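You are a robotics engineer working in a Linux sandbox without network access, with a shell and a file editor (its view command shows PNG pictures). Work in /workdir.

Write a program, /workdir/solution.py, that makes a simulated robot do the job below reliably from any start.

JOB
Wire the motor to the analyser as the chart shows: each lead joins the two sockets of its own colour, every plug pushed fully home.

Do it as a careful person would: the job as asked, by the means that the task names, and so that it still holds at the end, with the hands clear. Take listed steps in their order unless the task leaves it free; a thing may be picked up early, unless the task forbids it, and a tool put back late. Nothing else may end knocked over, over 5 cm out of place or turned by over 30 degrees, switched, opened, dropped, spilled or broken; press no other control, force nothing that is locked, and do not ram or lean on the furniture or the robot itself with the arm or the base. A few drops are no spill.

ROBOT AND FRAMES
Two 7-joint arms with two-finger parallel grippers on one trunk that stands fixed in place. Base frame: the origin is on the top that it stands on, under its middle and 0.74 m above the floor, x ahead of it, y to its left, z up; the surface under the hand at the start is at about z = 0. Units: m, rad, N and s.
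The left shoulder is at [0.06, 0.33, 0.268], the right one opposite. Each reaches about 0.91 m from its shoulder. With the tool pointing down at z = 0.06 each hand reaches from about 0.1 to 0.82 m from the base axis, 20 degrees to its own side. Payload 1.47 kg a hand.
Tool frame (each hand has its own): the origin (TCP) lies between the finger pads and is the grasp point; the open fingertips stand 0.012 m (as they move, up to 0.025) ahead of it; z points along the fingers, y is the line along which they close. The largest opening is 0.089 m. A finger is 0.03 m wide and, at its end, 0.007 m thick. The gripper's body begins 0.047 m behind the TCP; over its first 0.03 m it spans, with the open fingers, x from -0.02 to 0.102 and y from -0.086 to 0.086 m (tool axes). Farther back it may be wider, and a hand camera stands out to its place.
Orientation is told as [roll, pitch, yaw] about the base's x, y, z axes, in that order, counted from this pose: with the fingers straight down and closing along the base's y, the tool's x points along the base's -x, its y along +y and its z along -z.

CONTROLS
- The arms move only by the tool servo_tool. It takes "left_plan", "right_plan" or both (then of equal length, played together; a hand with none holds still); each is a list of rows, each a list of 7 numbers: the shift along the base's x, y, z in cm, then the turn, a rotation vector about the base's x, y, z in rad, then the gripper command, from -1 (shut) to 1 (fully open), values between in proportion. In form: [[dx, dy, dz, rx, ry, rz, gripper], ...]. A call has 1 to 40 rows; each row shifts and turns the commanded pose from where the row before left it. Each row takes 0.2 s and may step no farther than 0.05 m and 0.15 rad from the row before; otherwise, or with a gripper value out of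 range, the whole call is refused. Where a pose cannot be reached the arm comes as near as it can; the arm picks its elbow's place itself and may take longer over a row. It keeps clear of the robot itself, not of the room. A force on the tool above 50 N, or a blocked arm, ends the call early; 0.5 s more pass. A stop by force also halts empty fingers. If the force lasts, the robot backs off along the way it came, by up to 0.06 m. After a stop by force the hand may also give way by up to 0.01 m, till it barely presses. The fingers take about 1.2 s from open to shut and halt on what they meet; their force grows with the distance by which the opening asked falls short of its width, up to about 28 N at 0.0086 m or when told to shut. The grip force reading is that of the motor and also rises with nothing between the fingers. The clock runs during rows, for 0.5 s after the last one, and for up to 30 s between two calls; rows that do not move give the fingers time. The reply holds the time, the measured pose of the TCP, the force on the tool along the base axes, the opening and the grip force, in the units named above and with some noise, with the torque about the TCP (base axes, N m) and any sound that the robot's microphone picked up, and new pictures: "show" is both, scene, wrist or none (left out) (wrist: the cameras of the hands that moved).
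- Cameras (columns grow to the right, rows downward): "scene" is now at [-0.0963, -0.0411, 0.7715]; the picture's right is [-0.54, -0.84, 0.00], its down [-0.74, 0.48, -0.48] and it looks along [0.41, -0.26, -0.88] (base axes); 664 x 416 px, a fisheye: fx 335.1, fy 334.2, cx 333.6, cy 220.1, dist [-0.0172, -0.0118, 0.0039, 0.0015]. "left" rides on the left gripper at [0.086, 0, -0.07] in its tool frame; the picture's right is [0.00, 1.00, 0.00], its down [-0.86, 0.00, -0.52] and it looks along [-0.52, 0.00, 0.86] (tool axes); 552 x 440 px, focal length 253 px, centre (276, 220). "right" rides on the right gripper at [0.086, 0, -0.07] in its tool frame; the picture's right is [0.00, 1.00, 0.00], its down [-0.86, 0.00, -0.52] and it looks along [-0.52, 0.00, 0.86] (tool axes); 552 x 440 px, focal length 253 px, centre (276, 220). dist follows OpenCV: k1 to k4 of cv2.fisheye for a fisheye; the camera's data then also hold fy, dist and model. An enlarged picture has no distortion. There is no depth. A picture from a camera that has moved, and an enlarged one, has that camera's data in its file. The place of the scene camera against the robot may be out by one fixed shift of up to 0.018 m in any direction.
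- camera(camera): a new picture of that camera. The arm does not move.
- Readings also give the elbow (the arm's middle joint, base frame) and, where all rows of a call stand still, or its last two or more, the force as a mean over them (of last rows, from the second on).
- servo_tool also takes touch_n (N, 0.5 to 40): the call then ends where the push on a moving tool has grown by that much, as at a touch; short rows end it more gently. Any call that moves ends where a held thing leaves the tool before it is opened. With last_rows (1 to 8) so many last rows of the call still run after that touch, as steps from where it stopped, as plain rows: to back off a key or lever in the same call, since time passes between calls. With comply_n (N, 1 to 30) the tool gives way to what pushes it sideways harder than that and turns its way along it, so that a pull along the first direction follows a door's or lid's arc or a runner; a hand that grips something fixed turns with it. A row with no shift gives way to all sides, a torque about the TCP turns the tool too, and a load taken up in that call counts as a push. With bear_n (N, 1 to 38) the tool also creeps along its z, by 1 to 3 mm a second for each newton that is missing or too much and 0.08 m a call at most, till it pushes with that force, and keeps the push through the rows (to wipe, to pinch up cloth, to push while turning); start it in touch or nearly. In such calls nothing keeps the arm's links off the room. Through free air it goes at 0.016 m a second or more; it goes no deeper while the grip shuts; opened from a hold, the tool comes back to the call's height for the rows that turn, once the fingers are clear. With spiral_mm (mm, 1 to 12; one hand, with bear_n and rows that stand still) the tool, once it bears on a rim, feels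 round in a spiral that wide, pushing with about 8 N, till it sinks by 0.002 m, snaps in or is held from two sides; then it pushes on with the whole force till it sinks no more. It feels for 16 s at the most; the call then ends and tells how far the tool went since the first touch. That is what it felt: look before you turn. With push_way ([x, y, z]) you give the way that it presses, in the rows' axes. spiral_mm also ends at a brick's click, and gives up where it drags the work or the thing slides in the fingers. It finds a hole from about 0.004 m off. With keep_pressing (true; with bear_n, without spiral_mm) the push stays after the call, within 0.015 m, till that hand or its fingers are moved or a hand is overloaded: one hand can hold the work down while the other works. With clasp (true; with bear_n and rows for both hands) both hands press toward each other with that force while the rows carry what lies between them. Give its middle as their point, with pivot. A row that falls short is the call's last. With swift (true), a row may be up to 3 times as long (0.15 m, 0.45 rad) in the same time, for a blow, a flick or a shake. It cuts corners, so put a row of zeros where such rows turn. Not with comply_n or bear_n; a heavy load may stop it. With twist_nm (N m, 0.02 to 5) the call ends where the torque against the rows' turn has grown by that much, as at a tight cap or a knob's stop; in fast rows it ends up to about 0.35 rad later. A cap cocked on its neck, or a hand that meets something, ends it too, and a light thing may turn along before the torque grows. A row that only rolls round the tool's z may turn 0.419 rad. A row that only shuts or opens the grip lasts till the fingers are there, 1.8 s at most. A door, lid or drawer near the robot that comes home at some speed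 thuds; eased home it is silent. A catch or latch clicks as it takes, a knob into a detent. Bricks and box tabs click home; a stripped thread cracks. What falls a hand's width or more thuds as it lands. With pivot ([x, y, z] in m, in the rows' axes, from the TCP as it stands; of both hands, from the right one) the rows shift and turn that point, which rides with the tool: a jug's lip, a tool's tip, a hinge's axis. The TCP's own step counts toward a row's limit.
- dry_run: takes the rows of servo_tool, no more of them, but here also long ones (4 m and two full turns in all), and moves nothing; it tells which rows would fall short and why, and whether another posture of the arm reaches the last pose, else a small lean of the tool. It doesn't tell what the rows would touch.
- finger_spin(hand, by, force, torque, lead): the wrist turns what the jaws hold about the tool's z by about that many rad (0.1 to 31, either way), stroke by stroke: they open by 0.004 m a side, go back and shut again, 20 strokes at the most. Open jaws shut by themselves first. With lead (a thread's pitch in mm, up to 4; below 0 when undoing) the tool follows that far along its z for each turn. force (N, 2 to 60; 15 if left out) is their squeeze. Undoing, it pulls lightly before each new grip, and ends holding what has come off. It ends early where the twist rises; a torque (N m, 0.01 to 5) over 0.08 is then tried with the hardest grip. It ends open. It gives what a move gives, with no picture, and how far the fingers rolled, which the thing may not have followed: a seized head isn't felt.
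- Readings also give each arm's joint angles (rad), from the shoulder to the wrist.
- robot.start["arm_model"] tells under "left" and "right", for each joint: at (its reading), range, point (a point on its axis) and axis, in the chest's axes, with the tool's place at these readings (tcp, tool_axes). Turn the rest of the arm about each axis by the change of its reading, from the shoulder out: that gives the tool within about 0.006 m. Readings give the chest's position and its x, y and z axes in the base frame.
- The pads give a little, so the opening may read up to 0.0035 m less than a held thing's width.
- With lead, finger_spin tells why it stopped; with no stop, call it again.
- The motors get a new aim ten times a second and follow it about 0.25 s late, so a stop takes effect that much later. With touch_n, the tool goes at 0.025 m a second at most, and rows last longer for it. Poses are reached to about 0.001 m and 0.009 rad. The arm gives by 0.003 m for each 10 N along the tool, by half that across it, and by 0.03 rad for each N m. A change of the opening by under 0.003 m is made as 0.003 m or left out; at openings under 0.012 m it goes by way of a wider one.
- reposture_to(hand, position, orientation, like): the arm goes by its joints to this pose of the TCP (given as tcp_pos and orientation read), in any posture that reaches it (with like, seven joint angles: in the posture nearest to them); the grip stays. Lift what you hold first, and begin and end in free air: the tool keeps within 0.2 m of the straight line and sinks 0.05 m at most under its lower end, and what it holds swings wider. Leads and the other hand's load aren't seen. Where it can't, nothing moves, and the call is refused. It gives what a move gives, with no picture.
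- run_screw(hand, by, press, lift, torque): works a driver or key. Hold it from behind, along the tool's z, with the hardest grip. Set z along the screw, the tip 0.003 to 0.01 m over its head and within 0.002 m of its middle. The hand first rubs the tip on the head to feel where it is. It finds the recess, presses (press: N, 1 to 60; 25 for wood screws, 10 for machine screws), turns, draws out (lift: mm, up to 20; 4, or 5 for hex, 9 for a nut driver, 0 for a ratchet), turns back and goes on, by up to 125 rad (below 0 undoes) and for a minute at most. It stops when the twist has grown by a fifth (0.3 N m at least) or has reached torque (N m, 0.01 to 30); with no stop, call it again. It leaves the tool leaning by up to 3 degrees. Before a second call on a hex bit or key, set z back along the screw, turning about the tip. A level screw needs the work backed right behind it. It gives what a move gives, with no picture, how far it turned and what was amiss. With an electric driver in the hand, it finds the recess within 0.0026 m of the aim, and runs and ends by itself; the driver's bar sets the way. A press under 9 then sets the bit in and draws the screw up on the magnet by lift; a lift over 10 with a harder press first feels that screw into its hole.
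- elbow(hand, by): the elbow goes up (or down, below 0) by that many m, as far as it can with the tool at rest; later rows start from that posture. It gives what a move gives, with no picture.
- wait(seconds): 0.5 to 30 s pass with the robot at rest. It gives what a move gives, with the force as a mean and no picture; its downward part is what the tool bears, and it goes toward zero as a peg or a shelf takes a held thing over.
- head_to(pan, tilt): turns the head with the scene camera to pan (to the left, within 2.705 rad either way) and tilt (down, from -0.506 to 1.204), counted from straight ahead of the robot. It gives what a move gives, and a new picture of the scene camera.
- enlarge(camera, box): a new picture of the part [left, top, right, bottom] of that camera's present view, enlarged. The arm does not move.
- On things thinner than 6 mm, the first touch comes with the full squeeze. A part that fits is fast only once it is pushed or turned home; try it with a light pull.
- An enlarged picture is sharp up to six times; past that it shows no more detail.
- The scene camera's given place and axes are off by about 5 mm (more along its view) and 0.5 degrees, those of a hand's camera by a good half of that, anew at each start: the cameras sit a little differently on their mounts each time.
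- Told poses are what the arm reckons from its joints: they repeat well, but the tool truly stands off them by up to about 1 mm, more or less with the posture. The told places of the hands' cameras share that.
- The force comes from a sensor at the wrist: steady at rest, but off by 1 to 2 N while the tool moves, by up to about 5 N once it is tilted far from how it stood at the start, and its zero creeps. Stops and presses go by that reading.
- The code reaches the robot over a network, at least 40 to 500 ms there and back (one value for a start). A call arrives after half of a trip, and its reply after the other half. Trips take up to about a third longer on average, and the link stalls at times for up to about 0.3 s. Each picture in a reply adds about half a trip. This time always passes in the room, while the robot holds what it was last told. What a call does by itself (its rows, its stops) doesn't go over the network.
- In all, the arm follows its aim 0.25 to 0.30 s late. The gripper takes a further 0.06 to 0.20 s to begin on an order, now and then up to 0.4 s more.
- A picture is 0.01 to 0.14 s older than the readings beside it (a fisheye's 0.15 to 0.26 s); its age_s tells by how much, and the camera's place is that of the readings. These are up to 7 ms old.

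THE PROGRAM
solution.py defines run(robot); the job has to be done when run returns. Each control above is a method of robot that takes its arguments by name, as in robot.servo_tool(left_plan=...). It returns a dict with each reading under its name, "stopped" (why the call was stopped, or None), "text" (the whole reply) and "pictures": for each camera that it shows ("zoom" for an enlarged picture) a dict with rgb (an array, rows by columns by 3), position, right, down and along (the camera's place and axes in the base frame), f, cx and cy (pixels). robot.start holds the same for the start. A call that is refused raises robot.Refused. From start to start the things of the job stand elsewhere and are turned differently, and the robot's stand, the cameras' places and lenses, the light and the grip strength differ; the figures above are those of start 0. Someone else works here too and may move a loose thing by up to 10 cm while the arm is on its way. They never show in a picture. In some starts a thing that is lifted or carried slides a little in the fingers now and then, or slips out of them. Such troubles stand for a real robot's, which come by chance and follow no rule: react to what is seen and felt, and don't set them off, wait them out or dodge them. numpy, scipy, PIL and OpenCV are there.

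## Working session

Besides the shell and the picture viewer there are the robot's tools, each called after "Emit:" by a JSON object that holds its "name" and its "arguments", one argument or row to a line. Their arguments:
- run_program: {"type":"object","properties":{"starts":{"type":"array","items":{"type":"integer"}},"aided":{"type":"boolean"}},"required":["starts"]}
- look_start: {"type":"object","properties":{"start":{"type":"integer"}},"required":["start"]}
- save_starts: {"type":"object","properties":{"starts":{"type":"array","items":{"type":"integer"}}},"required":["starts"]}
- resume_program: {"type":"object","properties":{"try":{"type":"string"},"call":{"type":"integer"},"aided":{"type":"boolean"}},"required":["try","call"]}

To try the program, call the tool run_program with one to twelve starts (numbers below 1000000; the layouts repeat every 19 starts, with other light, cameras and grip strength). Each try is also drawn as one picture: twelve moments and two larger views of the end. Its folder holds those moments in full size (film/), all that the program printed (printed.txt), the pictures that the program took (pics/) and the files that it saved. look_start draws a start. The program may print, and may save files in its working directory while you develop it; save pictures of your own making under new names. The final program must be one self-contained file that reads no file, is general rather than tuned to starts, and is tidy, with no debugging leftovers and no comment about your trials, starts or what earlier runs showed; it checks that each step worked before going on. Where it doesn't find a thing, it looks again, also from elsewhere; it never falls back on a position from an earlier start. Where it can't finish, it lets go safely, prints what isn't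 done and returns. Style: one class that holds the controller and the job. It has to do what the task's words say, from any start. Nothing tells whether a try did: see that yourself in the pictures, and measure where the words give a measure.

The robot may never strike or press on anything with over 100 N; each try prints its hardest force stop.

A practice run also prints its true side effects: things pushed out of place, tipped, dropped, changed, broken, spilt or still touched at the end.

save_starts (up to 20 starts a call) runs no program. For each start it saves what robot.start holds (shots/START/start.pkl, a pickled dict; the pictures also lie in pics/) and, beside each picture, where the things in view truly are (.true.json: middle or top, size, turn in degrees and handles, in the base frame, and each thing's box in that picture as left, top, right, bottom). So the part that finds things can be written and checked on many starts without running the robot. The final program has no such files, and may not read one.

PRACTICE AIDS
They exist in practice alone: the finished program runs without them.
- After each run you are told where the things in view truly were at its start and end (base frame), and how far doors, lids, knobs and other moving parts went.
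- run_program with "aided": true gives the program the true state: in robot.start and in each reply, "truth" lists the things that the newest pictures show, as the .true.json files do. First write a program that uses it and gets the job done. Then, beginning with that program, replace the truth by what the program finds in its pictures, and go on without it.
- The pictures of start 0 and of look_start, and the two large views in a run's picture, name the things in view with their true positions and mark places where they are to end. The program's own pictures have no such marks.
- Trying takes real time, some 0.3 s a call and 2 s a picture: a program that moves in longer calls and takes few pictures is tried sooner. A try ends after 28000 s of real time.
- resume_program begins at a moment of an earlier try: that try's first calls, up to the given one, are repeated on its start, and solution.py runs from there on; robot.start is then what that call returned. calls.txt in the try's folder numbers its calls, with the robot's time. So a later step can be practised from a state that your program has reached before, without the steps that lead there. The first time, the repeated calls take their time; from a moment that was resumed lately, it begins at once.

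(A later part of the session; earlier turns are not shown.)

```bash
cd /workdir; cat dev/parts/60_handle.py dev/parts/50_find.py dev/parts/40_look.py
```

```text
    # ------------------------------------------------------------------ putting a plug in

    def look_in_hand(self, hand, lead, grip, view, first=False):
        """Measures anew how far the held plug has slid and swung between the pads. Tells whether it is seen.

        After the first look, the ring of its socket shows behind a round plug, so only its edges are followed.
        """
        tool, (p, R) = self.pose(hand), grip.held
        slide, clear = seen_slide(view, lead, joined(tool, grip.held)) if first or lead == "black" else (0, 0)
        pivot = p + (slide * (clear > 0.2) - 0.018) * R[:, 2]

        def held(x):
            axes = about(1, x[3]) @ R
            return pivot + R @ x[:3] + 0.018 * axes[:, 2], axes

        x, shares = fit(lambda x: [(view, parts, joined(tool, held(x))) for parts in telling_parts(lead)],
                        [0.0005, 0.0015, 0.001 if clear > 0.2 else 0.003, 0.03], NEAR)
        grip.held = held(x)
        return clear + sum(shares) > 0.4

    def look_at_socket(self, hand, grip, socket, rig, first=False):
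        """Sees the held plug and its socket in one picture. Gives the rig's pose and the line of sight."""
        view = self.zoom(hand, self.socket_pose(socket, rig)[0] + 0.02 * UP, 0.12)
        if not self.look_in_hand(hand, socket[0], grip, view, first) and first:
            raise RuntimeError("the %s plug is not seen in the fingers" % socket[0])
        marks = rig_parts(), [socket_mark(self.sockets[socket], socket[0])]

        def moved(x):
            return nudged(rig, np.r_[x[:3], 0, 0, x[3]])

        x, (_, share) = fit(lambda x: [(view, some, moved(x)) for some in marks], [0.005, 0.005, 0.002, 0.02],
                            ROUGH if first else NEAR)
        if share < 0.2:
            raise RuntimeError("the %s socket of the %s is not seen" % socket)
        return moved(x), self.socket_pose(socket, moved(x))[0] - view["position"]

    def peck(self, hand, place, depth):
        """Lifts the pin, brings the tool over a place and pushes down till it bears. Gives the force in free air."""
        R = self.pose(hand)[1]
        self.glide(hand, raised(self.pose(hand), 0.003), (place + 0.003 * UP, R), pace=0.003)
        for _ in range(3):
            miss = (place - self.pose(hand)[0]) * (1, 1, 0)
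            if np.linalg.norm(miss) > 0.0003:
                self.shift(hand, miss)
        self.play(hand, [STILL] * 2)
        idle = self.force(hand)
        self.shift(hand, -(depth + 0.003) * UP, pace=0.0007, touch=5)
        self.press(hand, idle, 6)
        return idle

    def enter(self, hand, grip, socket, seat):
        """Stands the pin on the face beside its hole, sees the way from there, and feels for the hole."""
        lead, rig, self.snapped = socket[0], self.rig, False
        place = joined(inverse(rig), seat)

        def tool_at(gap, across=0.0):
            return joined(joined(rig, (place[0] + (across, 0, PIN[lead] + gap), place[1])), inverse(grip.held))

        def tip(tool):
            p, R = joined(tool, grip.held)
            return p + PIN[lead] * R[:, 2]

        if self.glide(hand, tool_at(0.016), pace=0.005, touch=8):
            raise RuntimeError("something lies over the %s socket of the %s" % socket)
        rig, _ = self.look_at_socket(hand, grip, socket, rig, first=True)
        self.glide(hand, tool_at(0.012, -0.01), tool_at(0.004, -0.01), pace=0.003)
        self.peck(hand, tool_at(0.002, -0.01)[0], 0.004)
        bearing = self.pose(hand)
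        for across in DITHER:
            rig, sight = self.look_at_socket(hand, grip, socket, rig)
            start, hole = tip(bearing), self.socket_pose(socket, rig)[0]
            if abs(start[2] - FACE) > 0.0045:
                raise RuntimeError("the pin does not meet the rig's face")
            way = hole + sight * (start - hole)[2] / sight[2] + across * rig[1][:, 0] - start
            idle = self.peck(hand, bearing[0] + way, PIN[lead] - 0.003)
            if self.pose(hand)[0][2] < bearing[0][2] - 0.0008:
                self.press(hand, idle, 13)
            if self.pose(hand)[0][2] < bearing[0][2] - 0.0025:
                self.look_in_hand(hand, lead, grip, self.zoom(hand, hole + 0.02 * UP, 0.12))
                if self.snapped or tip(self.pose(hand))[2] < start[2] - 0.002:
                    return idle
        raise RuntimeError("the %s plug does not find its socket" % lead)

    def press(self, hand, idle, most):
        """Pushes down, giving way sideways, till a plug snaps in or the push reaches `most`; then eases off."""
        for _ in range(20):
            load = self.force(hand) - idle
            if self.snapped or load[2] > most:
                break
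            self.play(hand, [np.r_[np.clip(load[:2] / SIDE_STIFFNESS, -0.0005, 0.0005), -0.0012, 0, 0, 0], STILL, STILL])
        self.play(hand, [np.r_[0, 0, max(self.force(hand)[2] - idle[2], 0) / STIFFNESS, 0, 0, 0], STILL, STILL])

    def push_home(self, hand, grip, socket, seat, idle):
        """Pushes the entered plug till it snaps in. If it sticks, it is left to right itself and gripped again."""
        self.press(hand, idle, 18)
        for gap in (0.009, 0.007):
            if not self.snapped:
                self.set_opening(hand, grip.width + 0.005)
                self.glide(hand, above(self.pose(hand), joined(seat, inverse(good_hold()))[0][2] + gap), pace=0.004)
                self.set_opening(hand, 0.0)
                if abs(self.width(hand) - grip.width) > 0.002:
                    break
                self.press(hand, idle, 30)
        if not self.snapped:
            grip.chances = 0
            raise RuntimeError("the %s plug does not go home" % socket[0])

    def insert(self, hand, lead):
        """Brings a hand's plug to its socket and puts it in, while the other hand waits with the other end."""
        grip, socket, other = self.grips[hand], (lead, BLOCK[hand]), OTHER[hand]
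        grip.chances -= 1
        plans = list(self.ways_in(hand, self.joints(hand)[None], self.pose(hand), grip.held, socket))
        plan = best_of(plans) or max(plans, key=lambda plan: plan.room)
        if self.grips[other]:
            waiting = self.waiting_pose(other, socket)
            self.together({hand: plan.way[0], other: above(waiting, plan.way[0][0][2])})
            self.carry(other, waiting)
        self.carry(hand, *plan.way)
        self.push_home(hand, grip, socket, plan.seat, self.enter(hand, grip, socket, plan.seat))
        self.plugged.append(socket)
        self.let_go(hand)
        self.withdraw(hand)
        self.park(hand)

    def unplug(self, hand, lead):
        """Draws a plug out of its socket, so that the lead's other end can be taken anew."""
        socket, other = (lead, BLOCK[hand]), OTHER[hand]
        if self.grips[other]:
            self.carry(other, self.waiting_pose(other, socket))
        self.plugged.remove(socket)
        try:
            tool = joined(self.seats(hand, socket)[0], inverse(good_hold()))
            over, entry, top = self.lane(tool)
            self.set_opening(hand, 0.026 if lead == "black" else 0.021)
            self.get_ready(hand, lead, [top])
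            self.carry(hand, entry, over)
            self.glide(hand, raised(tool, 0.001), pace=0.003, touch=8)
            self.shut(hand, good_hold(), 2)
        except self.troubles:
            self.plugged += [socket] * (self.grips[hand] is None)
            raise
        self.glide(hand, over, pace=0.002)
        self.carry(hand, entry, top)
        if not self.grips[other]:
            self.carry(hand, self.lifted(hand, top))

    def withdraw(self, hand):
        """Takes a hand back up to free air, by another way if it meets something on the first."""
        tool = self.pose(hand)
        if tool[0][2] < WAITING - 0.01:
            ways = [self.lane(tool)] * bool(tool[1][2, 0] < -0.3) + [[above(tool, CORD_HEIGHT + 0.04)]]
            ways.sort(key=lambda way: -min(self.trace(hand, self.joints(hand), [tool, *way])[1][0], -0.004))
            if self.glide(hand, *ways[0], pace=0.02, touch=8):
                self.glide(hand, raised(self.pose(hand), -0.01), raised(tool, 0.02), pace=0.01)
                self.glide(hand, ways[-1][-1], pace=0.01)

    # ------------------------------------------------------------------ finding plugs

    def known_things(self):
        """The corners of what may look like a plug from above: the post, the chart, the rig's parts, plugs in place."""
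        origin, axes = self.rig
        boxes = self.room[:len(POST_BOXES)] + self.room[-1:] + [box(*RIG_BOXES[-1], *self.rig)] + self.standing_plugs()
        return [box_corners(*b) for b in boxes] + [origin + corners @ axes.T for corners, _ in rig_parts()]

    def paint_map(self, view, lead, middle, known):
        """A picture of the lead's paint, of pin metal and of thick spots of the paint, without what is known."""
        if view["camera"] in HANDS:
            known = known + [view["tcp"] + hull @ view["mount"].T for hull in finger_hulls(view["width"])]
        own = paint(view["image"], lead)
        metal = paint(view["image"], "silver" if lead == "black" else "gold") * (1 - own * (lead == "black"))
        for corners in known:
            if ((corners - view["position"]) @ view["axes"][:, 2] > 0.01).all():
                cv2.fillConvexPoly(own, cv2.convexHull(project(view, corners).clip(-2e4, 2e4).astype(np.int32)), 0)
        pixel = np.linalg.norm(middle - view["position"]) / view["f"]
        near, wide = (cv2.GaussianBlur(own, (0, 0), blur / pixel) for blur in (0.0035, 0.012))
        return view, cv2.GaussianBlur(np.dstack([own, metal, near - 0.7 * wide]), (0, 0), 0.0005 / pixel)

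    def guesses(self, views, lead, middle, half, heights, tilts, known):
        """Rough poses of plugs round a point, best first."""
        maps = [self.paint_map(view, lead, middle, known) for view in views]
        plan = level_grid(middle * (1, 1, 0), half, 0.003)
        grid = np.stack([plan + z * UP for z in heights])
        thick = np.min([np.nan_to_num(sample(view, grid, colours)[..., 2]) for view, colours in maps], 0)
        cells = np.argwhere(thick > 0.3)
        spots, rank = grid[tuple(cells.T)], thick[tuple(cells.T)]
        ways = np.array([(np.cos(yaw) * np.cos(tilt), np.sin(yaw) * np.cos(tilt), -np.sin(tilt))
                         for yaw in np.arange(0, 2 * np.pi, 0.17) for tilt in tilts])
        free = (1, 1, len(heights) > 1)
        found = []
        while len(spots) and len(found) < 16:
            spot = spots[rank.argmax()]
            others = np.linalg.norm(spots - spot, axis=1) > 0.014
            spots, rank = spots[others], rank[others]
            first = ways[likeness(maps, lead, np.tile(spot, (len(ways), 1)), ways).argmax()]
            for way in (first, first * (-1, -1, 1)):
                place = spot
                for wobble in (1, 0.5, 0.25):
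                    places = place + np.r_[[(0, 0, 0)], self.random.normal(0, 0.004 * wobble, (150, 3))] * free
                    tried = unit(way + np.r_[[(0, 0, 0)], self.random.normal(0, 0.25 * wobble, (150, 3))] * free)
                    score = likeness(maps, lead, places, tried)
                    place, way = places[score.argmax()], tried[score.argmax()]
                found.append((score.max(), (place + 0.012 * way, plug_axes(way))))
        return [pose for score, pose in sorted(found, key=lambda f: -f[0]) if score > 0.55]

    def measure(self, views, lead, pose, lying):
        """Fits a plug to the edges in views; older views may be off a little. Gives its pose and the share seen."""
        parts = plug_parts(lead)

        def place(x):
            p, R = nudged(pose, x)
            return (np.r_[p[:2], rest_height(parts, R) + x[6]] if lying else p), R

        def arrange(x):
            p, R = place(x)
            return [(view, parts, (p + shift, R)) for view, shift in zip(views, np.r_[0, 0, 0, x[7:]].reshape(-1, 3))]

        spread = [0.01, 0.01, 0.01, 0.2, 0.2, 0.25 if lead == "black" else 0.1, 0.0003]
        for view in views[1:]:
            spread += [0.001 if view["camera"] in HANDS else 0.003] * 3
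        x, shares = fit(arrange, spread)
        return place(x), shares

    def loose_plugs(self, views, lead, middle, half, most=2):
        """The loose plugs of a lead round a point as (share of the outline seen, pose), best first."""
        found = []
        searches = [(views[:1], [0.0065], (0, 0.33)), (views[:2], np.arange(0.007, 0.15, 0.004), np.arange(-0.6, 1.3, 0.3))]
        for used, heights, tilts in searches[:len(views)]:
            for p, R in self.guesses(used, lead, middle, half, heights, tilts, self.known_things())[:2 * most + 2]:
                if any(share > 0.6 and np.linalg.norm(p - pose[0]) < 0.026 for share, pose in found):
                    continue
                for roll in (0, np.pi / 2) if lead == "black" else (0,):
                    pose, shares = self.measure(used, lead, (p, R @ about(2, roll)), len(used) == 1)
                    found.append((np.mean(shares), pose))
                    if found[-1][0] > 0.6:
                        break
            if sum(share > 0.6 for share, _ in found) >= most:
                break
        return distinct(sorted((f for f in found if f[0] > 0.3), key=lambda f: -f[0]), lambda f: f[1])[:most]

    def spot(self, views, lead, guess):
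        """The pose of a plug that was seen near a guess, from a close view and an older one; or None."""
        pose, shares = self.measure(views, lead, guess, False)
        if shares[0] < 0.5 or min(shares) < 0.3:
            found = [pose for _, pose in self.loose_plugs(views, lead, guess[0], (0.06, 0.06))]
            if not found:
                return None
            pose = min(found, key=lambda pose: np.linalg.norm(pose[0] - guess[0]))
        return self.measure(views, lead, pose, True)[0] if is_lying(lead, pose) else pose

    def hanging_plug(self, hand, lead, swing):
        """The pose of the plug at the catching place, or None. Two views have the table behind it, a third is level."""
        (p, R), tool = catching_way((CATCH_PLACE, pin_down(swing)))
        stands = [(p + 0.15 * UP + aside * R[:, 1], R) for aside in (0.045, -0.045)] + [(p, R)]
        self.get_ready(hand, lead, [*stands, tool])
        self.now = self.robot.wait(seconds=9)
        views = []
        for stand in stands:
            self.glide(hand, stand)
            views.append(self.zoom(hand, CATCH_PLACE, 0.25))
        heights = CATCH_PLACE[2] + np.arange(-0.08, 0.08, 0.004)
        found = [self.measure(views, lead, (place, axes @ about(2, roll)), False)
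                 for place, axes in self.guesses(views[:2], lead, CATCH_PLACE, (0.09, 0.09), heights, (0.7, 1.1, 1.5), [])[:2]
                 for roll in (np.arange(4) * np.pi / 4 if lead == "black" else (0,))]
        if not found:
            return None
        pose, shares = self.measure(views, lead, max(found, key=lambda f: sum(f[1]))[0], False)
        return pose if np.median(shares) > 0.3 and sum(shares) > 0.9 and pose[1][2, 2] < -0.35 else None

    def close_views(self, target, size, count):
        """Up to `count` views of a place, each from another side."""
        views = []
        for hand in nearest_hands(target):
            for yaw in np.pi * np.array([1, 0.5, -0.5, 0.75, -0.75, 0]):
                if len(views) < count and self.look_from(hand, target, yaw):
                    views.append(self.zoom(hand, target, size))
            self.park(hand)
        return views

    def search_for(self, lead):
        """Looks for a lead's plugs with the hands' cameras, all round the rig."""
        for offset in np.roll(HIDING_PLACES, self.setbacks[lead], 0):
            target = self.rig[0] + self.rig[1] @ offset
            views = self.close_views(target, 0.35, 2)
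            found = self.loose_plugs(views, lead, target, (0.16, 0.16)) if views else []
            if any(share > 0.45 for share, _ in found):
                self.loose[lead] = [(pose, views[0]) for share, pose in found if share > 0.45]
                return

    def is_covered(self, lead):
        """Whether the overview shows a lead in pieces, as when another one lies on it."""
        if len(self.loose[lead]) < 2:
            return True
        view = self.loose[lead][0][1]
        pieces = cv2.connectedComponents(np.uint8(paint(view["image"], lead) > 0.3))[1]
        bodies = project(view, np.array([p - 0.005 * R[:, 2] for (p, R), _ in self.loose[lead]]))
        columns, rows = bodies.astype(int).clip(0, np.array(pieces.shape[::-1]) - 1).T
        first, second = pieces[rows, columns]
        return first != second or first == 0

    # ------------------------------------------------------------------ pictures

    def as_view(self, camera, picture):
        view = dict(picture, camera=camera, position=np.array(picture["position"]),
                    axes=np.column_stack([picture["right"], picture["down"], picture["along"]]),
                    image=levelled(picture["rgb"]), mount=np.eye(3))
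        if camera in HANDS:
            view["tcp"], view["mount"] = self.pose(camera)
            view["width"] = self.width(camera)
        return corrected(view, self.mount_error[camera])

    def see(self, camera):
        self.last_view[camera] = self.as_view(camera, self.robot.camera(camera=camera)["pictures"][camera])
        return self.last_view[camera]

    def zoom(self, camera, target, size):
        """An enlarged view that spans `size` metres round a point."""
        whole = self.last_view[camera]
        if camera in HANDS:
            p, R = self.pose(camera)
            target = whole["tcp"] + whole["mount"] @ R.T @ (target - p)
        limit = np.array(whole["image"].shape[1::-1])
        side = np.clip(size * whole["f"] / np.linalg.norm(target - whole["position"]), limit[0] / 6, limit[1])
        span = np.array([side, side * limit[1] / limit[0] if camera in HANDS else side])
        corner = np.clip(project(whole, target) - span / 2, 0, limit - span)
        reply = self.robot.enlarge(camera=camera, box=[int(x) for x in (*corner, *(corner + span))])
        return self.as_view(camera, reply["pictures"]["zoom"])

    def look_from(self, hand, target, yaw, distance=0.3):
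        """Brings the hand's camera over a point, with the fingers down and out of its sight."""
        R = tool_axes(yaw, 0)
        return self.go_to(hand, target - R @ (CAMERA_PLACE + distance * unit((-0.42, 0, 1))), R)
```

```bash
cd /workdir; cat dev/parts/05_things.py | tail -45; cat dev/parts/16_plugs.py dev/devrun.py dev/ed.py; cat l.sh lg.sh fk.sh build.sh
```

```text
PHASES = ("blue", "yellow", "orange")

LEADS = ("yellow", "black", "blue", "orange")
PIN = {"black": 0.009, "blue": 0.014, "yellow": 0.014, "orange": 0.014}

# A plug in its socket: body and boot.
STANDING_BOXES = [((-0.0065, -0.0075, 0), (0.0065, 0.0075, 0.024)), ((-0.004, -0.004, 0), (0.004, 0.004, 0.036))]

# Each hand serves the block on its own side.
BLOCK = {"left": "motor", "right": "analyser"}
OTHER = {"left": "right", "right": "left"}
SIDE = {"left": 1.0, "right": -1.0}

# Places round the rig, in its axes, at which a lost plug is looked for.
HIDING_PLACES = np.array([(-0.1, 0.1, 0), (-0.1, -0.1, 0), (0.05, 0.2, 0), (0.05, -0.2, 0), (0.08, 0, 0),
                          (-0.15, 0.3, 0), (-0.15, -0.3, 0)])

# How far edges are looked for, step by step, from a rough and from a good guess.
ROUGH = (0.008, 0.006, 0.005, 0.004, 0.003, 0.002, 0.0012)
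NEAR = (0.004, 0.003, 0.002, 0.0012, 0.0008)

# The grip for putting a plug in: the angle between fingers and pin, and the TCP in the plug's axes.
SLANT = 0.61
GRIP_PLACE = np.array([0.011, 0.0, -0.031])

# Where the free plug of a lifted lead is to hang, and the room that it and its cord take.
CATCH_PLACE = np.array([0.25, 0.0, 0.26])
HANGING_BOX = (-0.01, -0.01, -0.02), (0.01, 0.01, 0.22)

# A hand's swing is the direction of its camera's side, from straight ahead toward its own side. These are the range
# in which it catches with ease, and the swings for holding a lead and for looking at it that are tried in turn.
CATCH_SWINGS = (0.9, 1.5)
FIRST_SWINGS = ((1.57, 1.4), (1.8, 1.0), (1.35, 1.7))

# Heights of the TCP: at the end of a lift, when crossing the row of sockets, and when waiting behind it.
LIFTED, CROSSING, WAITING = 0.42, 0.27, 0.18

# The distance between two hands on one lead at which the cord is slack and the hands are clear of each other.
SPAN = 0.22

# How far across the row from where a hole is seen the pin is tried, one after the other.
DITHER = (0, 0.0013, -0.0013, 0.0026, -0.0026, 0.0039, -0.0039, 0.0006, -0.0006)

AMPLE = 0.006
MOST_SETBACKS = 12

def plug_axes(direction, roll=0.0):
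    """Axes of a plug whose pin points that way: x upward, y level but for the roll."""
    across = unit(np.cross(direction, UP + 1e-6))
    return np.column_stack([np.cross(across, direction), across, direction]) @ about(2, roll)


def pin_down(swing):
    """Axes of an upright plug whose x, the side of the hand that holds it, is swung from straight ahead."""
    return about(2, swing) @ np.diag([1, -1, -1])


def good_hold():
    """A plug's pose in the tool's axes, in the grip for putting it in."""
    return inverse((GRIP_PLACE, about(1, -SLANT)))


def free_end(tool, held):
    """About where the free plug of a lead hangs: the cord leaves the held one backward and arches down."""
    p, R = joined(tool, held)
    outward = unit(-R[:, 2] * (1, 1, 0))
    return p + 0.06 * outward - (0.335 + 0.06 * R[2, 2]) * UP


def faced(plug, swing):
    """An upright plug turned about its pin till its x is swung so far from straight ahead."""
    p, R = plug
    across = unit(np.cross(R[:, 2], pin_down(swing)[:, 0]))
    return p, np.column_stack([np.cross(across, R[:, 2]), across, R[:, 2]])


def catching_way(plug, most=0.5):
    """The tool's poses before and at a hanging plug. The hand follows the plug's lean only so far."""
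    p, R = plug
    lean, roll = np.arcsin(R[2, :2])
    axes = R @ about(1, -beyond(lean, (-most, 0.1))) @ about(0, beyond(roll, (-most - 0.25, most + 0.25)))
    place, tool = joined((p + 0.016 * (axes - R)[:, 2], axes), inverse(good_hold()))
    return [(place + 0.1 * axes[:, 0], tool), (place, tool)]


def facings(hand, lead, plug):
    """The swings from which a hanging plug can be gripped, and what its lean counts against each.

    A pin that leans toward the hand counts most, because its cord then bends into the hand's way.
    """
    swings = np.arange(-0.5, 3.5, 0.15)
    if lead == "black":
        swings = SIDE[hand] * heading(plug[1][:, 0]) % np.pi + np.pi * np.arange(-1, 2)
    leans = np.array([faced(plug, SIDE[hand] * swing)[1][2, 0] for swing in swings])
    return swings, 7 * np.maximum(leans - 0.07, 0) + 3 * np.maximum(-0.38 - leans, 0)


def pitch_of(axes):
    """The angle between the fingers and the pin of a plug whose axes are given in the tool's."""
    return np.arctan2(axes[0, 2], axes[2, 2])


def seen_slide(view, lead, plug):
    """How far ahead of a pose's shoulder a plug's body is seen to end, and how clearly."""
    along = np.arange(-0.018, 0.0151, 0.0005)
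    spots = np.array([[(0.0055, y, z) for z in along] for y in (-0.004, 0.004)])
    colours = np.nan_to_num(sample(view, plug[0] + spots @ plug[1].T), nan=1.0)
    bright = colours.max(-1) + 0.02
    if lead == "black":
        body = paint(colours, lead) * ramp(bright / np.median(bright[:, :20]), 2.6, 1.6)
    else:
        body = paint(colours / (bright + 0.1)[..., None], lead)
    ends = np.convolve(body.mean(0), np.r_[-np.ones(8) / 8, np.ones(16) / 16], "valid")
    return along[16 + ends.argmax()] - 0.00025, ends.max()


def rest_height(parts, axes):
    return -min((corners @ axes[2]).min() for corners, _ in parts)


def is_lying(lead, plug):
    return plug[0][2] - rest_height(plug_parts(lead), plug[1]) < 0.007


def distinct(finds, pose_of=lambda find: find):
    """The finds without those that repeat the plug of an earlier one."""
    bodies = [p - 0.012 * R[:, 2] for p, R in map(pose_of, finds)]
    return [find for k, find in enumerate(finds) if all(np.linalg.norm(bodies[k] - b) > 0.011 for b in bodies[:k])]


def finger_hulls(width):
    """Convex parts of the gripper that its own camera sees, in tool axes."""
    hulls = [[(x, y, z) for x in (-0.04, 0.036) for y in (-0.06, 0.06) for z in (-0.06, -0.04)]]
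    for side in (-1, 1):
        inner = width / 2 - 0.001
        finger = [(inner, -0.02), (inner, 0.026), (inner + 0.01, 0.026), (inner + 0.017, 0.02), (inner + 0.02, -0.03)]
        links = [(inner, -0.012), (inner + 0.02, -0.012), (0.088, -0.05), (0.01, -0.05)]
        hulls += [[(x, side * y, z) for x in (-0.017, 0.017) for y, z in part] for part in (finger, links)]
    return [np.array(hull) for hull in hulls]


def box_corners(centre, axes, half):
    return centre + np.array([(x, y, z) for x in (-1, 1) for y in (-1, 1) for z in (-1, 1)]) * half @ axes.T


def likeness(maps, lead, middles, directions):
    """How well plugs with these body middles and pin directions agree with the paint maps of views."""
    half = 0.0085 if lead == "black" else 0.0065
    pin = 0.004 if lead == "black" else 0.0
    inside = [(s, t * half) for s in (-0.009, -0.003, 0.003, 0.009) for t in (-0.65, 0, 0.65)]
    inside += [(-0.015, -0.002), (-0.015, 0.002), (-0.019, 0), (-0.023, 0), (-0.028, 0)]
    outside = [(s, t * (half + 0.003)) for s in (-0.009, 0, 0.009) for t in (-1, 1)]
    outside += [(s, t) for s in (-0.019, 0.017, 0.021) for t in (-0.006, 0.006)] + [(0.031, 0), (0.035, 0)]
    metal = [(s, t * pin) for s in (0.016, 0.019) for t in (-1, 1)]
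    s, t = np.array(inside + outside + metal).T
    a, b = len(inside), len(inside) + len(outside)
    score = 0
    for view, colours in maps:
        side = unit(np.cross(directions, middles - view["position"]))
        points = middles[:, None] + s[:, None] * directions[:, None] + t[:, None] * side[:, None]
        seen = np.nan_to_num(sample(view, points, colours))
        score = score + seen[:, :a, 0].mean(1) - seen[:, a:b, 0].mean(1) + 0.25 * seen[:, b:, 1].mean(1)
    return score / len(maps)

"Wraps the job with logging; never part of the final program."
import sys,pickle,time,os,glob,traceback,json
import job
from job import *
np.set_printoptions(precision=4,suppress=True,linewidth=200)
LOG=[]
def print(*a,**k):
    import builtins
    if not LOG: LOG.append(open('log.txt','w'))
    builtins.print(*a,file=LOG[0],flush=True)
job.print=lambda *a:None
class Proxy:
    def __init__(s,r,n=0): s.r=r; s.n=n; s.start=r.start; s.Refused=r.Refused; s.truth=None; s.last=r.start
    def __getattr__(s,k):
        f=getattr(s.r,k)
        def g(**a):
            try: o=f(**a)
            except s.Refused as e:
                print('   #%d refused %s %s'%(s.n,k,e),{k:(np.round(v,3).tolist() if k!='hand' else v) for k,v in a.items() if 'plan' not in k},[s.last[h+'_joint angles'] for h in HANDS]); raise
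            s.n+=1
            if 'left_joint angles' in o: s.last=o
            if o.get('truth'): s.truth=o['truth']
            if o.get('stopped') and 'as much as' not in o['stopped']: print('   #%d stop: %s'%(s.n,o['stopped'][:110]))
            h=[l for l in o['text'].split('\n') if 'heard' in l]
            if h: print('   #%d %s'%(s.n,h))
            return o
        return g
def ps(pose):
    p,R=pose; return '[%.4f %.4f %.4f] h%.0f t%.1f r%.0f'%(*p,np.degrees(heading(R[:,2])),np.degrees(-np.arcsin(R[2,2])),np.degrees(heading(plug_axes(R[:,2]).T@R[:,0])))
def hs(h): return '[%.1f %.1f %.1f] b%.1f'%(*(h[0]@h[1]*1000),np.degrees(np.arctan2(h[1][0,2],h[1][2,2])))
class Dev(Wiring):
    def say(s,*a): print('#%d t%.0f'%(s.robot.n,s.now['t']),*a,flush=True)
    def true(s,lead,pose):
        T=[t for t in (s.robot.truth or []) if 'plug' in t['name'] and t['name'].startswith(lead.replace('black','sensor'))]
        if not T: return ''
        c=pose[0]-pose[1][:,2]*(0.0125 if lead=='black' else 0.01); t=min(T,key=lambda t:np.linalg.norm(c-t['centre']))
        return '| err %s true yaw%.0f tilt%.0f'%(((c-t['centre'])*1000).round(1),t['yaw']+90,90-t['tilt'])
    def as_view(s,camera,picture):
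        v=super().as_view(camera,picture); v['n']=getattr(s.robot,'n',0)
        pickle.dump(dict({k:x for k,x in v.items() if k not in('image','rgb')},truth=s.robot.truth),open('v%04d.pkl'%v['n'],'wb')); return v
    def dump(s,tag):
        st={k:v for k,v in s.__dict__.items() if k not in('robot','now','last_view','troubles','shs')}
        st['loose']={k:[(p,dict(v,image=None,rgb=None)) for p,v in L] for k,L in s.loose.items()}
        st['last_view']={k:dict(v,image=np.zeros(v['image'].shape,np.uint8),rgb=None) for k,v in s.last_view.items()}
        pickle.dump((st,{k:v for k,v in s.now.items() if k!='pictures'}),open('s%04d.pkl'%s.robot.n,'wb')); s.say('==',tag)
    def calibrate(s,h): super().calibrate(h); s.say('cal',h,s.mount_error[h],s.rig[0])
    def attempt(s,step,*a):
        def f(*a):
            try: step(*a)
            except s.troubles as e:
                s.say('FAIL',type(e).__name__[:3],e,[f.name+':%d'%f.lineno for f in traceback.extract_tb(e.__traceback__) if 'job.py' in f.filename]); s.see('scene'); raise
        return super().attempt(f,*a)
    def take_stock(s,*a):
        s.now=s.robot.wait(seconds=0.5); s.dump('')
        t=time.process_time(); r=super().take_stock(*a); s.say('stock',' '.join('%s%d%s'%(k[:3],len(v),'c'*bool(len(v)==2 and s.is_covered(k))) for k,v in s.loose.items()),'%.1fs'%(time.process_time()-t))
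        if s.plugged:
            for y in (0.08,-0.08): s.zoom('scene',s.rig[0]+s.rig[1]@(ROW,y,FACE+0.02),0.15)
        if s.robot.n>=LIMIT[0] or len(s.plugged)>=LIMIT[1]: raise KeyboardInterrupt
    def advance(s,lead):
        if sum(s.setbacks.values())>LIMIT[2]: raise KeyboardInterrupt
        s.now=s.robot.wait(seconds=0.5); s.dump(lead); s.see('scene'); super().advance(lead)
    def pick_up(s,lead): super().pick_up(lead); s.say('PICKED',lead,np.round(s.tried[-1][1],2),[(h,g.width) for h,g in s.grips.items() if g])
    def catch(s,holder,lead):
        super().catch(holder,lead); h=OTHER[holder]; g=s.grips[h]; s.zoom(h,s.pose(h)[0]-0.02*UP,0.12); s.say('CAUGHT',h,'w%.4f'%g.width,hs(g.held),s.true(lead,joined(s.pose(h),g.held)))
    def tip_out(s,hand): super().tip_out(hand); s.say('TIPPED',hand,s.pose(hand)[1][:,2]); s.see('scene')
    def hand_over(s,hand): super().hand_over(hand); s.say('HANDED',hand)
    def unplug(s,hand,lead): super().unplug(hand,lead); s.say('UNPLUGGED',hand)
    def hanging_plug(s,hand,lead,swing):
        r=super().hanging_plug(hand,lead,swing)
        if r is None: s.say('hanging NONE',np.round(max(s.shs,key=sum,default=[]),2)); return
        s.say('hanging',((r[0]-CATCH_PLACE)*1000).round(),'tilt%.0f'%np.degrees(np.arccos(-r[1][2,2])),'to%.0f'%np.degrees(heading(r[1][:,2])),'x%.0f'%(np.degrees(heading(r[1][:,0]))%180),np.round(max(s.shs,key=sum),2),s.true(lead,r)); return r
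    shs=[]
    def guesses(s,*a): s.shs=[]; return super().guesses(*a)
    def measure(s,*a,**k): r=super().measure(*a,**k); s.sh=np.round(r[1],2); s.shs=s.shs+[r[1]]; return r
    def spot(s,views,lead,*a): r=super().spot(views,lead,*a); s.say('spot',r and ps(r),s.sh,r and s.true(lead,r)); return r
    def glide(s,hand,*poses,**o):
        try: return super().glide(hand,*poses,**o)
        except RuntimeError as e:
            if 'not free' in str(e):
                import data; s.say('  blocked',data.whyway(s,hand,s.joints(hand),[s.pose(hand),*poses]),s.joints(hand).round(2))
            raise
    def look_at_socket(s,hand,grip,socket,rig,**a):
        r=super().look_at_socket(hand,grip,socket,rig,**a); P=joined(s.pose(hand),grip.held); tip=P[0]+PIN[socket[0]]*P[1][:,2]
        hole=s.socket_pose(socket,r[0])[0]; way=hole+r[1]*(tip-hole)[2]/r[1][2]-tip
        s.say('look',hs(grip.held),s.true(socket[0],P)[1:],'z%.1f'%((tip[2]-FACE)*1000),'way',(way@r[0][1]*1000)[:2].round(1),'blind',((s.socket_pose(socket)[0]-tip)@r[0][1]*1000)[:2].round(1),np.round(SH[-2]+SH[-1],2)); return r
    def press(s,hand,idle,most):
        s.plog=[]; r=super().press(hand,idle,most); z0=s.plog[0][0]
        if most>6: s.say('  press',most,s.snapped,'z0 %.1f'%z0,' '.join('%.1f:%.0f,%.0f,%.0f'%(z-z0,*(f-idle)) for z,f in s.plog)); s.plog=None; return r
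    def peck(s,hand,place,depth):
        r=super().peck(hand,place,depth); s.say('peck',((s.pose(hand)[0]-place)*1000).round(1)); return r
    plog=None
    def play(s,hand,rows,**o):
        r=super().play(hand,rows,**o)
        if s.plog is not None: s.plog.append((s.pose(hand)[0][2]*1000,s.force(hand)))
        if r and o.get('touch_n',0) not in (0,5): s.say('  touch',o['touch_n'],s.pose(hand)[0],s.force(hand))
        return r
    def push_home(s,hand,grip,socket,seat,idle):
        super().push_home(hand,grip,socket,seat,idle); s.zoom(hand,seat[0]+0.02*UP,0.12); s.say('IN',socket,s.true(socket[0],seat))
SH=[]
_fit=job.fit
def fit2(*a,**k): r=_fit(*a,**k); SH.append([float(x) for x in r[1]]); del SH[:-3]; return r
job.fit=fit2
LIMIT=[10**6,9,6]
def go(robot,resume=None,plugs=9,setbacks=5,lead=None):
    LIMIT[1:]=plugs,setbacks
    try:
        if resume:
            w=load(robot,*resume); w.now=robot.start; w.setbacks=dict.fromkeys(LEADS,0); w.survey=lambda:None
            w.dump=lambda tag,d=w.dump:(w.__dict__.pop('survey',0),w.__dict__.pop('dump',0),d(tag))
            if lead: w.wire(lead); w.survey=lambda:None; w.dump=lambda tag,d=w.dump:(w.__dict__.pop('survey',0),w.__dict__.pop('dump',0),d(tag))
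        else: w=Dev(Proxy(robot))
        w.run()
    except KeyboardInterrupt:
        pass
    w.say('end',len(w.plugged),w.setbacks)
def load(robot,run,n):
    f=max(f for f in glob.glob('/workdir/runs/%s*/s*.pkl'%run) if int(f[-8:-4])<=n)
    st,now=pickle.load(open(f,'rb'))
    w=Dev.__new__(Dev); w.__dict__.update(st); w.robot=Proxy(robot,n); w.now=robot.start; w.troubles=(RuntimeError,ValueError,cv2.error,robot.Refused)
    for h in HANDS:
        if w.width(h)<0.018: w.opening[h]=0.0
    return w
def side_cam(w,hand,target,dirs,dist=0.42):
    for d in dirs:
        a=unit(d); r=unit(np.cross(a,UP)); c,s=np.cos(0.5435),np.sin(0.5435)
        R=np.column_stack([r,np.cross(a,r),a])@np.array([[0,1,0],[-c,0,-s],[-s,0,c]])
        if w.go_to(hand,target-dist*a-R@CAMERA_PLACE,R): return True
def sub(p,*pairs):
    p='/workdir/dev/parts/'+p.replace('.py','')+'.py' if not p.startswith('dev') else '/workdir/'+p
    s=open(p).read()
    for a,b in pairs:
        if isinstance(a,tuple):
            i=s.index(a[0]); j=s.index(a[1],i) if a[1] else len(s); s=s[:i]+b+s[j:]
        else:
            assert s.count(a)==1,(p,a,s.count(a)); s=s.replace(a,b)
    open(p,'w').write(s)
#!/bin/sh
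for d in runs/$1*; do echo $d; ./lg.sh $(basename $d) "${2:-FAIL|IN |end|stop|blocked|CAUGHT|UNPL|hanging|refus|pop|PICK|touch|TIPP}" ${3:-150}; done
#!/bin/sh
# lg.sh RUN [pattern] [width] [from] [to]
d=$(ls -d runs/$1 runs/$1* 2>/dev/null | head -1); f=$d/log.txt; [ -f $f ] || f=$d/printed.txt
awk -v a=${4:-0} -v b=${5:-99999} '{n=$1; sub("#","",n)} n+0>=a && n+0<=b' $f | grep -E "${2:-FAIL|IN |end|stop|plan}" | sed -E "s/  +/ /g; s/true //; s/0\.([0-9]{3})[0-9]/.\1/g; s/ t[0-9]+ / /; s/'//g; s/, None, \)/)/; s/FAIL Run/FAIL/; s/:[0-9]+(,|\])/\1/g" | cut -c1-${3:-150}
#!/bin/sh
(timeout 250 python3 dev/fake.py $1 $2 0 1 2 3 4 5 6 7 8 9 > tmp/f1.txt 2>&1 &  timeout 250 python3 dev/fake.py $1 $2 10 11 12 13 14 15 16 17 18 > tmp/f2.txt 2>&1; wait); cat tmp/f1.txt tmp/f2.txt | grep -v put_down
#!/bin/sh
cat /workdir/dev/parts/*.py > /workdir/dev/job.py
```

```bash
cd /workdir; ls runs | tail -8; ./lg.sh 040 "." 170 | tail -30; cat fl.py; ls runs/037_start41/pics | tail -30
```

```text
034_start41
035_start41
036_start41
037_start38
037_start41
038_start41
039_start38
040_start41
#626 FAIL Ref it found no way there; nothing moved [travel]
 #627 refused reposture_to it found no way there; nothing moved {hand: left, position: [0.511, 0.238, 0.446], orientation: [0.254, 0.106, 3.015], like: [1.205, -0.193, -0
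#627 FAIL Ref it found no way there; nothing moved [travel]
 #628 refused reposture_to it found no way there; nothing moved {hand: left, position: [0.3, 0.08, 0.62], orientation: [-0.0, 1.3, 1.242], like: [1.931, 0.692, -2.535, 1.
#628 FAIL Ref it found no way there; nothing moved [travel]
#629 TIPPED left [ .059 -.239 -.969]
#630 FAIL the orange plug is not seen hanging at the catching place [advance, catch, present]
#632 == orange
#643 hanging NONE [0.03 0.24 0. ]
#651 hanging NONE [0.11 0.13 0. ]
 #652 refused reposture_to it found no way there; nothing moved {hand: left, position: [0.3, 0.08, 0.62], orientation: [-0.0, 1.3, 1.572], like: [2.137, 0.876, -2.764, 2.
#652 FAIL Ref it found no way there; nothing moved [travel]
 #653 refused reposture_to it found no way there; nothing moved {hand: left, position: [0.431, 0.136, 0.507], orientation: [0.574, 0.283, 2.582], like: [0.957, -0.263, -0
#653 FAIL Ref it found no way there; nothing moved [travel]
 #654 refused reposture_to it found no way there; nothing moved {hand: left, position: [0.3, 0.08, 0.62], orientation: [-0.0, 1.3, 1.242], like: [1.931, 0.692, -2.535, 1.
#654 FAIL Ref it found no way there; nothing moved [travel]
#655 TIPPED left [-.056 -.241 -.968]
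#656 FAIL the orange plug is not seen hanging at the catching place [advance, catch, present]
#658 == orange
#669 hanging NONE []
#677 hanging NONE []
 #678 refused reposture_to it found no way there; nothing moved {hand: left, position: [0.3, 0.08, 0.62], orientation: [-0.0, 1.3, 1.572], like: [2.137, 0.876, -2.764, 2.
#678 FAIL Ref it found no way there; nothing moved [travel]
 #679 refused reposture_to it found no way there; nothing moved {hand: left, position: [0.441, 0.083, 0.518], orientation: [0.549, -0.707, -2.739], like: [1.445, 0.147, -
#679 FAIL Ref it found no way there; nothing moved [travel]
 #680 refused reposture_to it found no way there; nothing moved {hand: left, position: [0.3, 0.08, 0.62], orientation: [-0.0, 1.3, 1.242], like: [1.931, 0.692, -2.535, 1.
#680 FAIL Ref it found no way there; nothing moved [travel]
#681 TIPPED left [-.002 -.248 -.968]
#682 FAIL the orange plug is not seen hanging at the catching place [advance, catch, present]
#683 end 6 {yellow: 0, black: 0, blue: 0, orange: 4}
# fl.py cols scale RUN:call ... : the last hand zoom at or before each call
import sys; sys.path.insert(0,'/workdir/dev')
from data import *
ims=[]; k=float(sys.argv[2])
for a in sys.argv[3:]:
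    if ':' in a: run,a=a.split(':')
    kind='camera' if a[-1]=='s' else 'enlarge'; n=int(a.rstrip('s'))
    N=[int(l.split()[0]) for l in open(rundir(run)+'/calls.txt') if l.split()[3]==kind]
    n=min(c for c in N if c>=n) if kind=='camera' else max(c for c in N if c<=n)
    im=cv2.imread(picfile(run,n))
    if kind=='camera': im=cv2.resize(im[70:310,190:491],(552,440),interpolation=cv2.INTER_CUBIC)
    elif im.shape[0]>500: im=cv2.resize(im,(440,440),interpolation=cv2.INTER_AREA)
    im=cv2.resize(im,None,fx=k,fy=k,interpolation=cv2.INTER_AREA); cv2.putText(im,run[-2:]+':%d'%n,(3,14),0,0.5,(255,0,255),2); ims.append(im)
mont(ims,'/workdir/tmp/m.png',int(sys.argv[1]),1)
738_scene.json
738_scene.png
740_scene.json
740_scene.png
747_zoom.json
747_zoom.png
749_zoom.json
749_zoom.png
751_zoom.json
751_zoom.png
755_zoom.json
755_zoom.png
757_zoom.json
757_zoom.png
759_zoom.json
759_zoom.png
763_zoom.json
763_zoom.png
765_zoom.json
765_zoom.png
767_zoom.json
767_zoom.png
771_zoom.json
771_zoom.png
773_zoom.json
773_zoom.png
775_zoom.json
775_zoom.png
776_scene.json
776_scene.png
```

```bash
cd /workdir; ls runs/040_start41 runs/040_start41/film | head -60; ls shots | head -30
```

```text
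runs/040_start41:
calls.txt
film
film.png
log.txt
pics
printed.txt
s0580.pkl
s0606.pkl
s0632.pkl
s0658.pkl
solution.py
v0581.pkl
v0587.pkl
v0589.pkl
v0591.pkl
v0595.pkl
v0597.pkl
v0599.pkl
v0601.pkl
v0602.pkl
v0603.pkl
v0604.pkl
v0605.pkl
v0607.pkl
v0613.pkl
v0615.pkl
v0617.pkl
v0621.pkl
v0623.pkl
v0625.pkl
v0627.pkl
v0628.pkl
v0629.pkl
v0630.pkl
v0631.pkl
v0633.pkl
v0639.pkl
v0641.pkl
v0643.pkl
v0647.pkl
v0649.pkl
v0651.pkl
v0653.pkl
v0654.pkl
v0655.pkl
v0656.pkl
v0657.pkl
v0659.pkl
v0665.pkl
v0667.pkl
v0669.pkl
v0673.pkl
v0675.pkl
v0677.pkl
v0679.pkl
v0680.pkl
v0681.pkl
v0682.pkl
v0683.pkl
0
1
10
11
12
13
14
15
16
17
18
2
3
4
5
6
7
8
9
```

```bash
cd /workdir; ls runs/040_start41/film runs/040_start41/pics | head -40; ls shots/3 shots/3/pics; python3 - <<'E'
import cv2,glob,numpy as np
a=cv2.imread(sorted(glob.glob('/workdir/runs/040_start41/pics/*_scene.png'))[0])
b=cv2.imread(sorted(glob.glob('/workdir/shots/3/pics/*_scene.png'))[0])
cv2.imwrite('/workdir/tmp/m.png',np.hstack([a,b]))
E
```

```text
runs/040_start41/film:
00_1116s.png
01_1162s.png
02_1164s.png
03_1166s.png
04_1207s.png
05_1208s.png
06_1252s.png
07_1253s.png
08_1254s.png
09_1296s.png
10_1298s.png
11_1299s.png

runs/040_start41/pics:
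638_scene.json
638_scene.png
644_zoom.json
644_zoom.png
646_zoom.json
646_zoom.png
648_zoom.json
648_zoom.png
652_zoom.json
652_zoom.png
654_zoom.json
654_zoom.png
656_zoom.json
656_zoom.png
659_scene.json
659_scene.png
661_scene.json
661_scene.png
663_scene.json
663_scene.png
664_scene.json
664_scene.png
665_scene.json
665_scene.png
667_scene.json
shots/3:
pics
start.pkl

shots/3/pics:
000_left.json
000_left.png
000_left.true.json
000_right.json
000_right.png
000_right.true.json
000_scene.json
000_scene.png
000_scene.true.json
```

View /workdir/tmp/m.png

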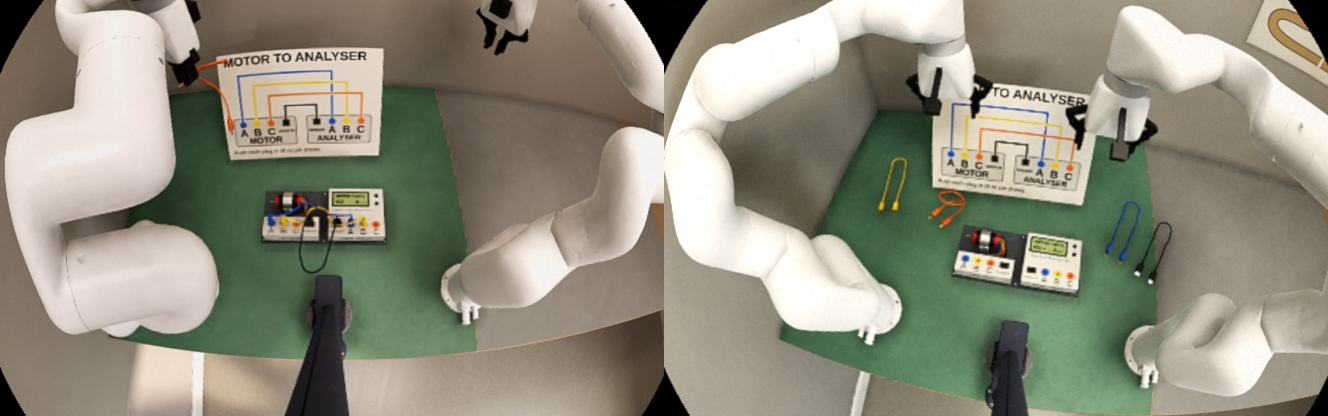

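```bash
cd /workdir; cat dev/off.py; sed -n 1,200p dev/fake.py
```

```text
import sys; sys.path.insert(0,'/workdir/dev')
from data import *
def setup(s):
    w=W(s); T=truth(s)
    rig=[t for t in T if t['name']=='motor test rig'][0]; ch=[t for t in T if t['name']=='wiring chart'][0]
    w.rig=(np.array(rig['centre'])*[1,1,0],about(2,np.radians(rig['yaw']+90)))
    A=about(2,np.radians(ch['yaw']+90)); foot=np.array(ch['centre'])*[1,1,0]-A[:,0]*0.0965
    w.room=w.room[:3]+[box((-1,0.53,-1),(2,2,2)),box((0.7,-2,-1),(2,2,2)),box((0,-0.21,0),(0.1,0.21,0.283),foot,A@about(1,0.36))]
    w.now=dict(w.now)
    for h in HANDS: put(w,h,PARKED)
    for b in ROUND_SOCKETS:
        w.sockets.update({(l,b):y for l,y in zip(PHASES,ROUND_SOCKETS[b])}); w.sockets['black',b]=FLAT_SOCKETS[b]
    for t in T:
        if 'plug' in t['name']:
            lead=t['name'].split()[0].replace('sensor','black'); a=np.radians(t['yaw']+90); d=np.array([np.cos(a),np.sin(a),0])
            w.loose.setdefault(lead,[]).append(((np.r_[t['centre'][:2],0.0065]+d*(0.0125 if lead=='black' else 0.01),plug_axes(d)),None))
    def travel(h,q):
        if w.route(h,w.joints(h),q) is None: raise RuntimeError('no route')
        put(w,h,q)
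    w.travel=travel
    return w
def put(w,h,q):
    p,R=w.forward(h,q); w.now[h+'_joint angles']=np.array(q); w.now[h+'_tcp_pos']=p; w.now[h+'_orientation']=Rotation.from_matrix(R@TOOL_DOWN).as_euler('xyz')
"Kinematic stand-in for the robot, to test the planning offline."
import sys,traceback; sys.path.insert(0,'/workdir/dev')
from off import *
class Robot:
    Refused=KeyError
    def __init__(s,w): s.w=w; s.n=0; s.far=0; s.big=0
    def note(s):
        w=s.w
        if all(w.grips.values()):
            a,b=(joined(w.pose(h),w.grips[h].held) for h in HANDS); s.far=max(s.far,np.linalg.norm(a[0]-0.034*a[1][:,2]-b[0]+0.034*b[1][:,2]))
        for h,g in w.grips.items():
            if g and w.lead and (w.lead,BLOCK[OTHER[h]]) in w.plugged:
                a=joined(w.pose(h),g.held); s.far=max(s.far,np.linalg.norm(a[0]-0.034*a[1][:,2]-w.socket_pose((w.lead,BLOCK[OTHER[h]]))[0]-0.034*UP))
    def servo_tool(s,left_plan=None,right_plan=None,**o):
        w=s.w; s.n+=1
        for h,rows in zip(HANDS,(left_plan,right_plan)):
            for r in rows or []:
                p,R=w.pose(h); q=w.follow(h,w.joints(h),p+np.array(r[:3])/100,turned(r[3:6])@R); put(w,h,np.clip(q,*w.limits[h].T)); s.note()
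                w.now[h+'_width']=max((r[6]+1)/2*FULL_WIDTH,0.017 if w.lead=='black' else 0.013)
        w.now['stopped']=None; w.now['text']=''; return w.now
    def reposture_to(s,hand,position,orientation,like):
        s.big=max(s.big,np.abs(np.array(like)-s.w.joints(hand))[:6].max()); put(s.w,hand,like); s.n+=1; s.note(); s.w.now['stopped']=None; return s.w.now
    def wait(s,seconds): return s.w.now
RANGES=[]
class Fake(Wiring):
    lead=None
    def zoom(s,*a): return None
    def spot(s,views,lead,guess): return guess
    def search_for(s,lead): pass
    def guesses(s,*a): return [(CATCH_PLACE,np.eye(3))]
    def measure(s,*a,**k):
        h=[h for h in HANDS if s.grips[h]][0]; tool=s.pose(h); g=s.grips[h]
        if not hasattr(g,'off'):
            r=s.rnd; g.off=r.normal(0,0.015,3)*(1,1,0.3); g.R=turned(r.normal(0,0.08 if r.random()<0.7 else 0.3,3)*(1,1,0))@pin_down(r.normal(0,1.0 if g.chances>0 else 0.3))@about(1,-0.38*(g.chances>0))
        Z=about(2,heading(tool[1][:,0]))
        return (free_end(tool,g.held)+Z@g.off,Z@g.R),[0.6,0.6,0.6]
    def turning_range(s,*a): r=super().turning_range(*a); RANGES.append(r); return r
    def let_go(s,hand):
        super().let_go(hand); g=s.grips[OTHER[hand]]
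        if g: g.__dict__.pop('off',0)
    def enter(s,hand,grip,socket,seat): s.glide(hand,joined(seat,inverse(grip.held)))
    def push_home(s,hand,grip,*a):
        if s.rnd.random()<s.flaky: grip.chances=0; raise RuntimeError('FLAKE')
    def advance(s,lead): s.lead=lead; super().advance(lead)
    def attempt(s,step,*a):
        try: step(*a); return True
        except RuntimeError as e:
            s.fails.append('%s:%s[%s]%s'%(s.lead[:3],str(e)[:28],' '.join(f.name for f in traceback.extract_tb(e.__traceback__) if 'job.py' in f.filename and f.name not in('advance','glide','carry')),s.__dict__.pop('why',''))); return False
    def glide(s,hand,*poses,**o):
        try: return super().glide(hand,*poses,**o)
        except RuntimeError as e: s.why=' '+hand[0]+' '+whyway(s,hand,s.joints(hand),[s.pose(hand),*poses]); raise
def fake(s,seed=0,flaky=0):
    w=setup(s); del w.travel; w.__class__=Fake; w.robot=Robot(w); w.rnd=np.random.default_rng(seed*100+s); w.fails=[]; w.flaky=flaky; w.now['stopped']=None
    return w
if __name__=='__main__':
    seed=int(sys.argv[1]); flaky=float(sys.argv[2])
    for s in map(int,sys.argv[3:]):
        w=fake(s,seed,flaky); t=time.time()
        for lead in (LEADS[::-1] if seed%2 else LEADS):
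            for k in range(3):
                if w.open_sockets(lead) and w.setbacks[lead]<6:
                    for h in HANDS: w.attempt(w.park,h)
                    job.MOST_SETBACKS=6; w.wire(lead)
            w.loose[lead]=[]
        print(s,'in',len(w.plugged),'calls',w.robot.n,'far %.3f big %.1f'%(w.robot.far,w.robot.big),'%.0fs'%(time.time()-t))
        for f in dict.fromkeys(w.fails):
            if 'FLAKE' not in f: print('    ',w.fails.count(f),f,flush=True)
```

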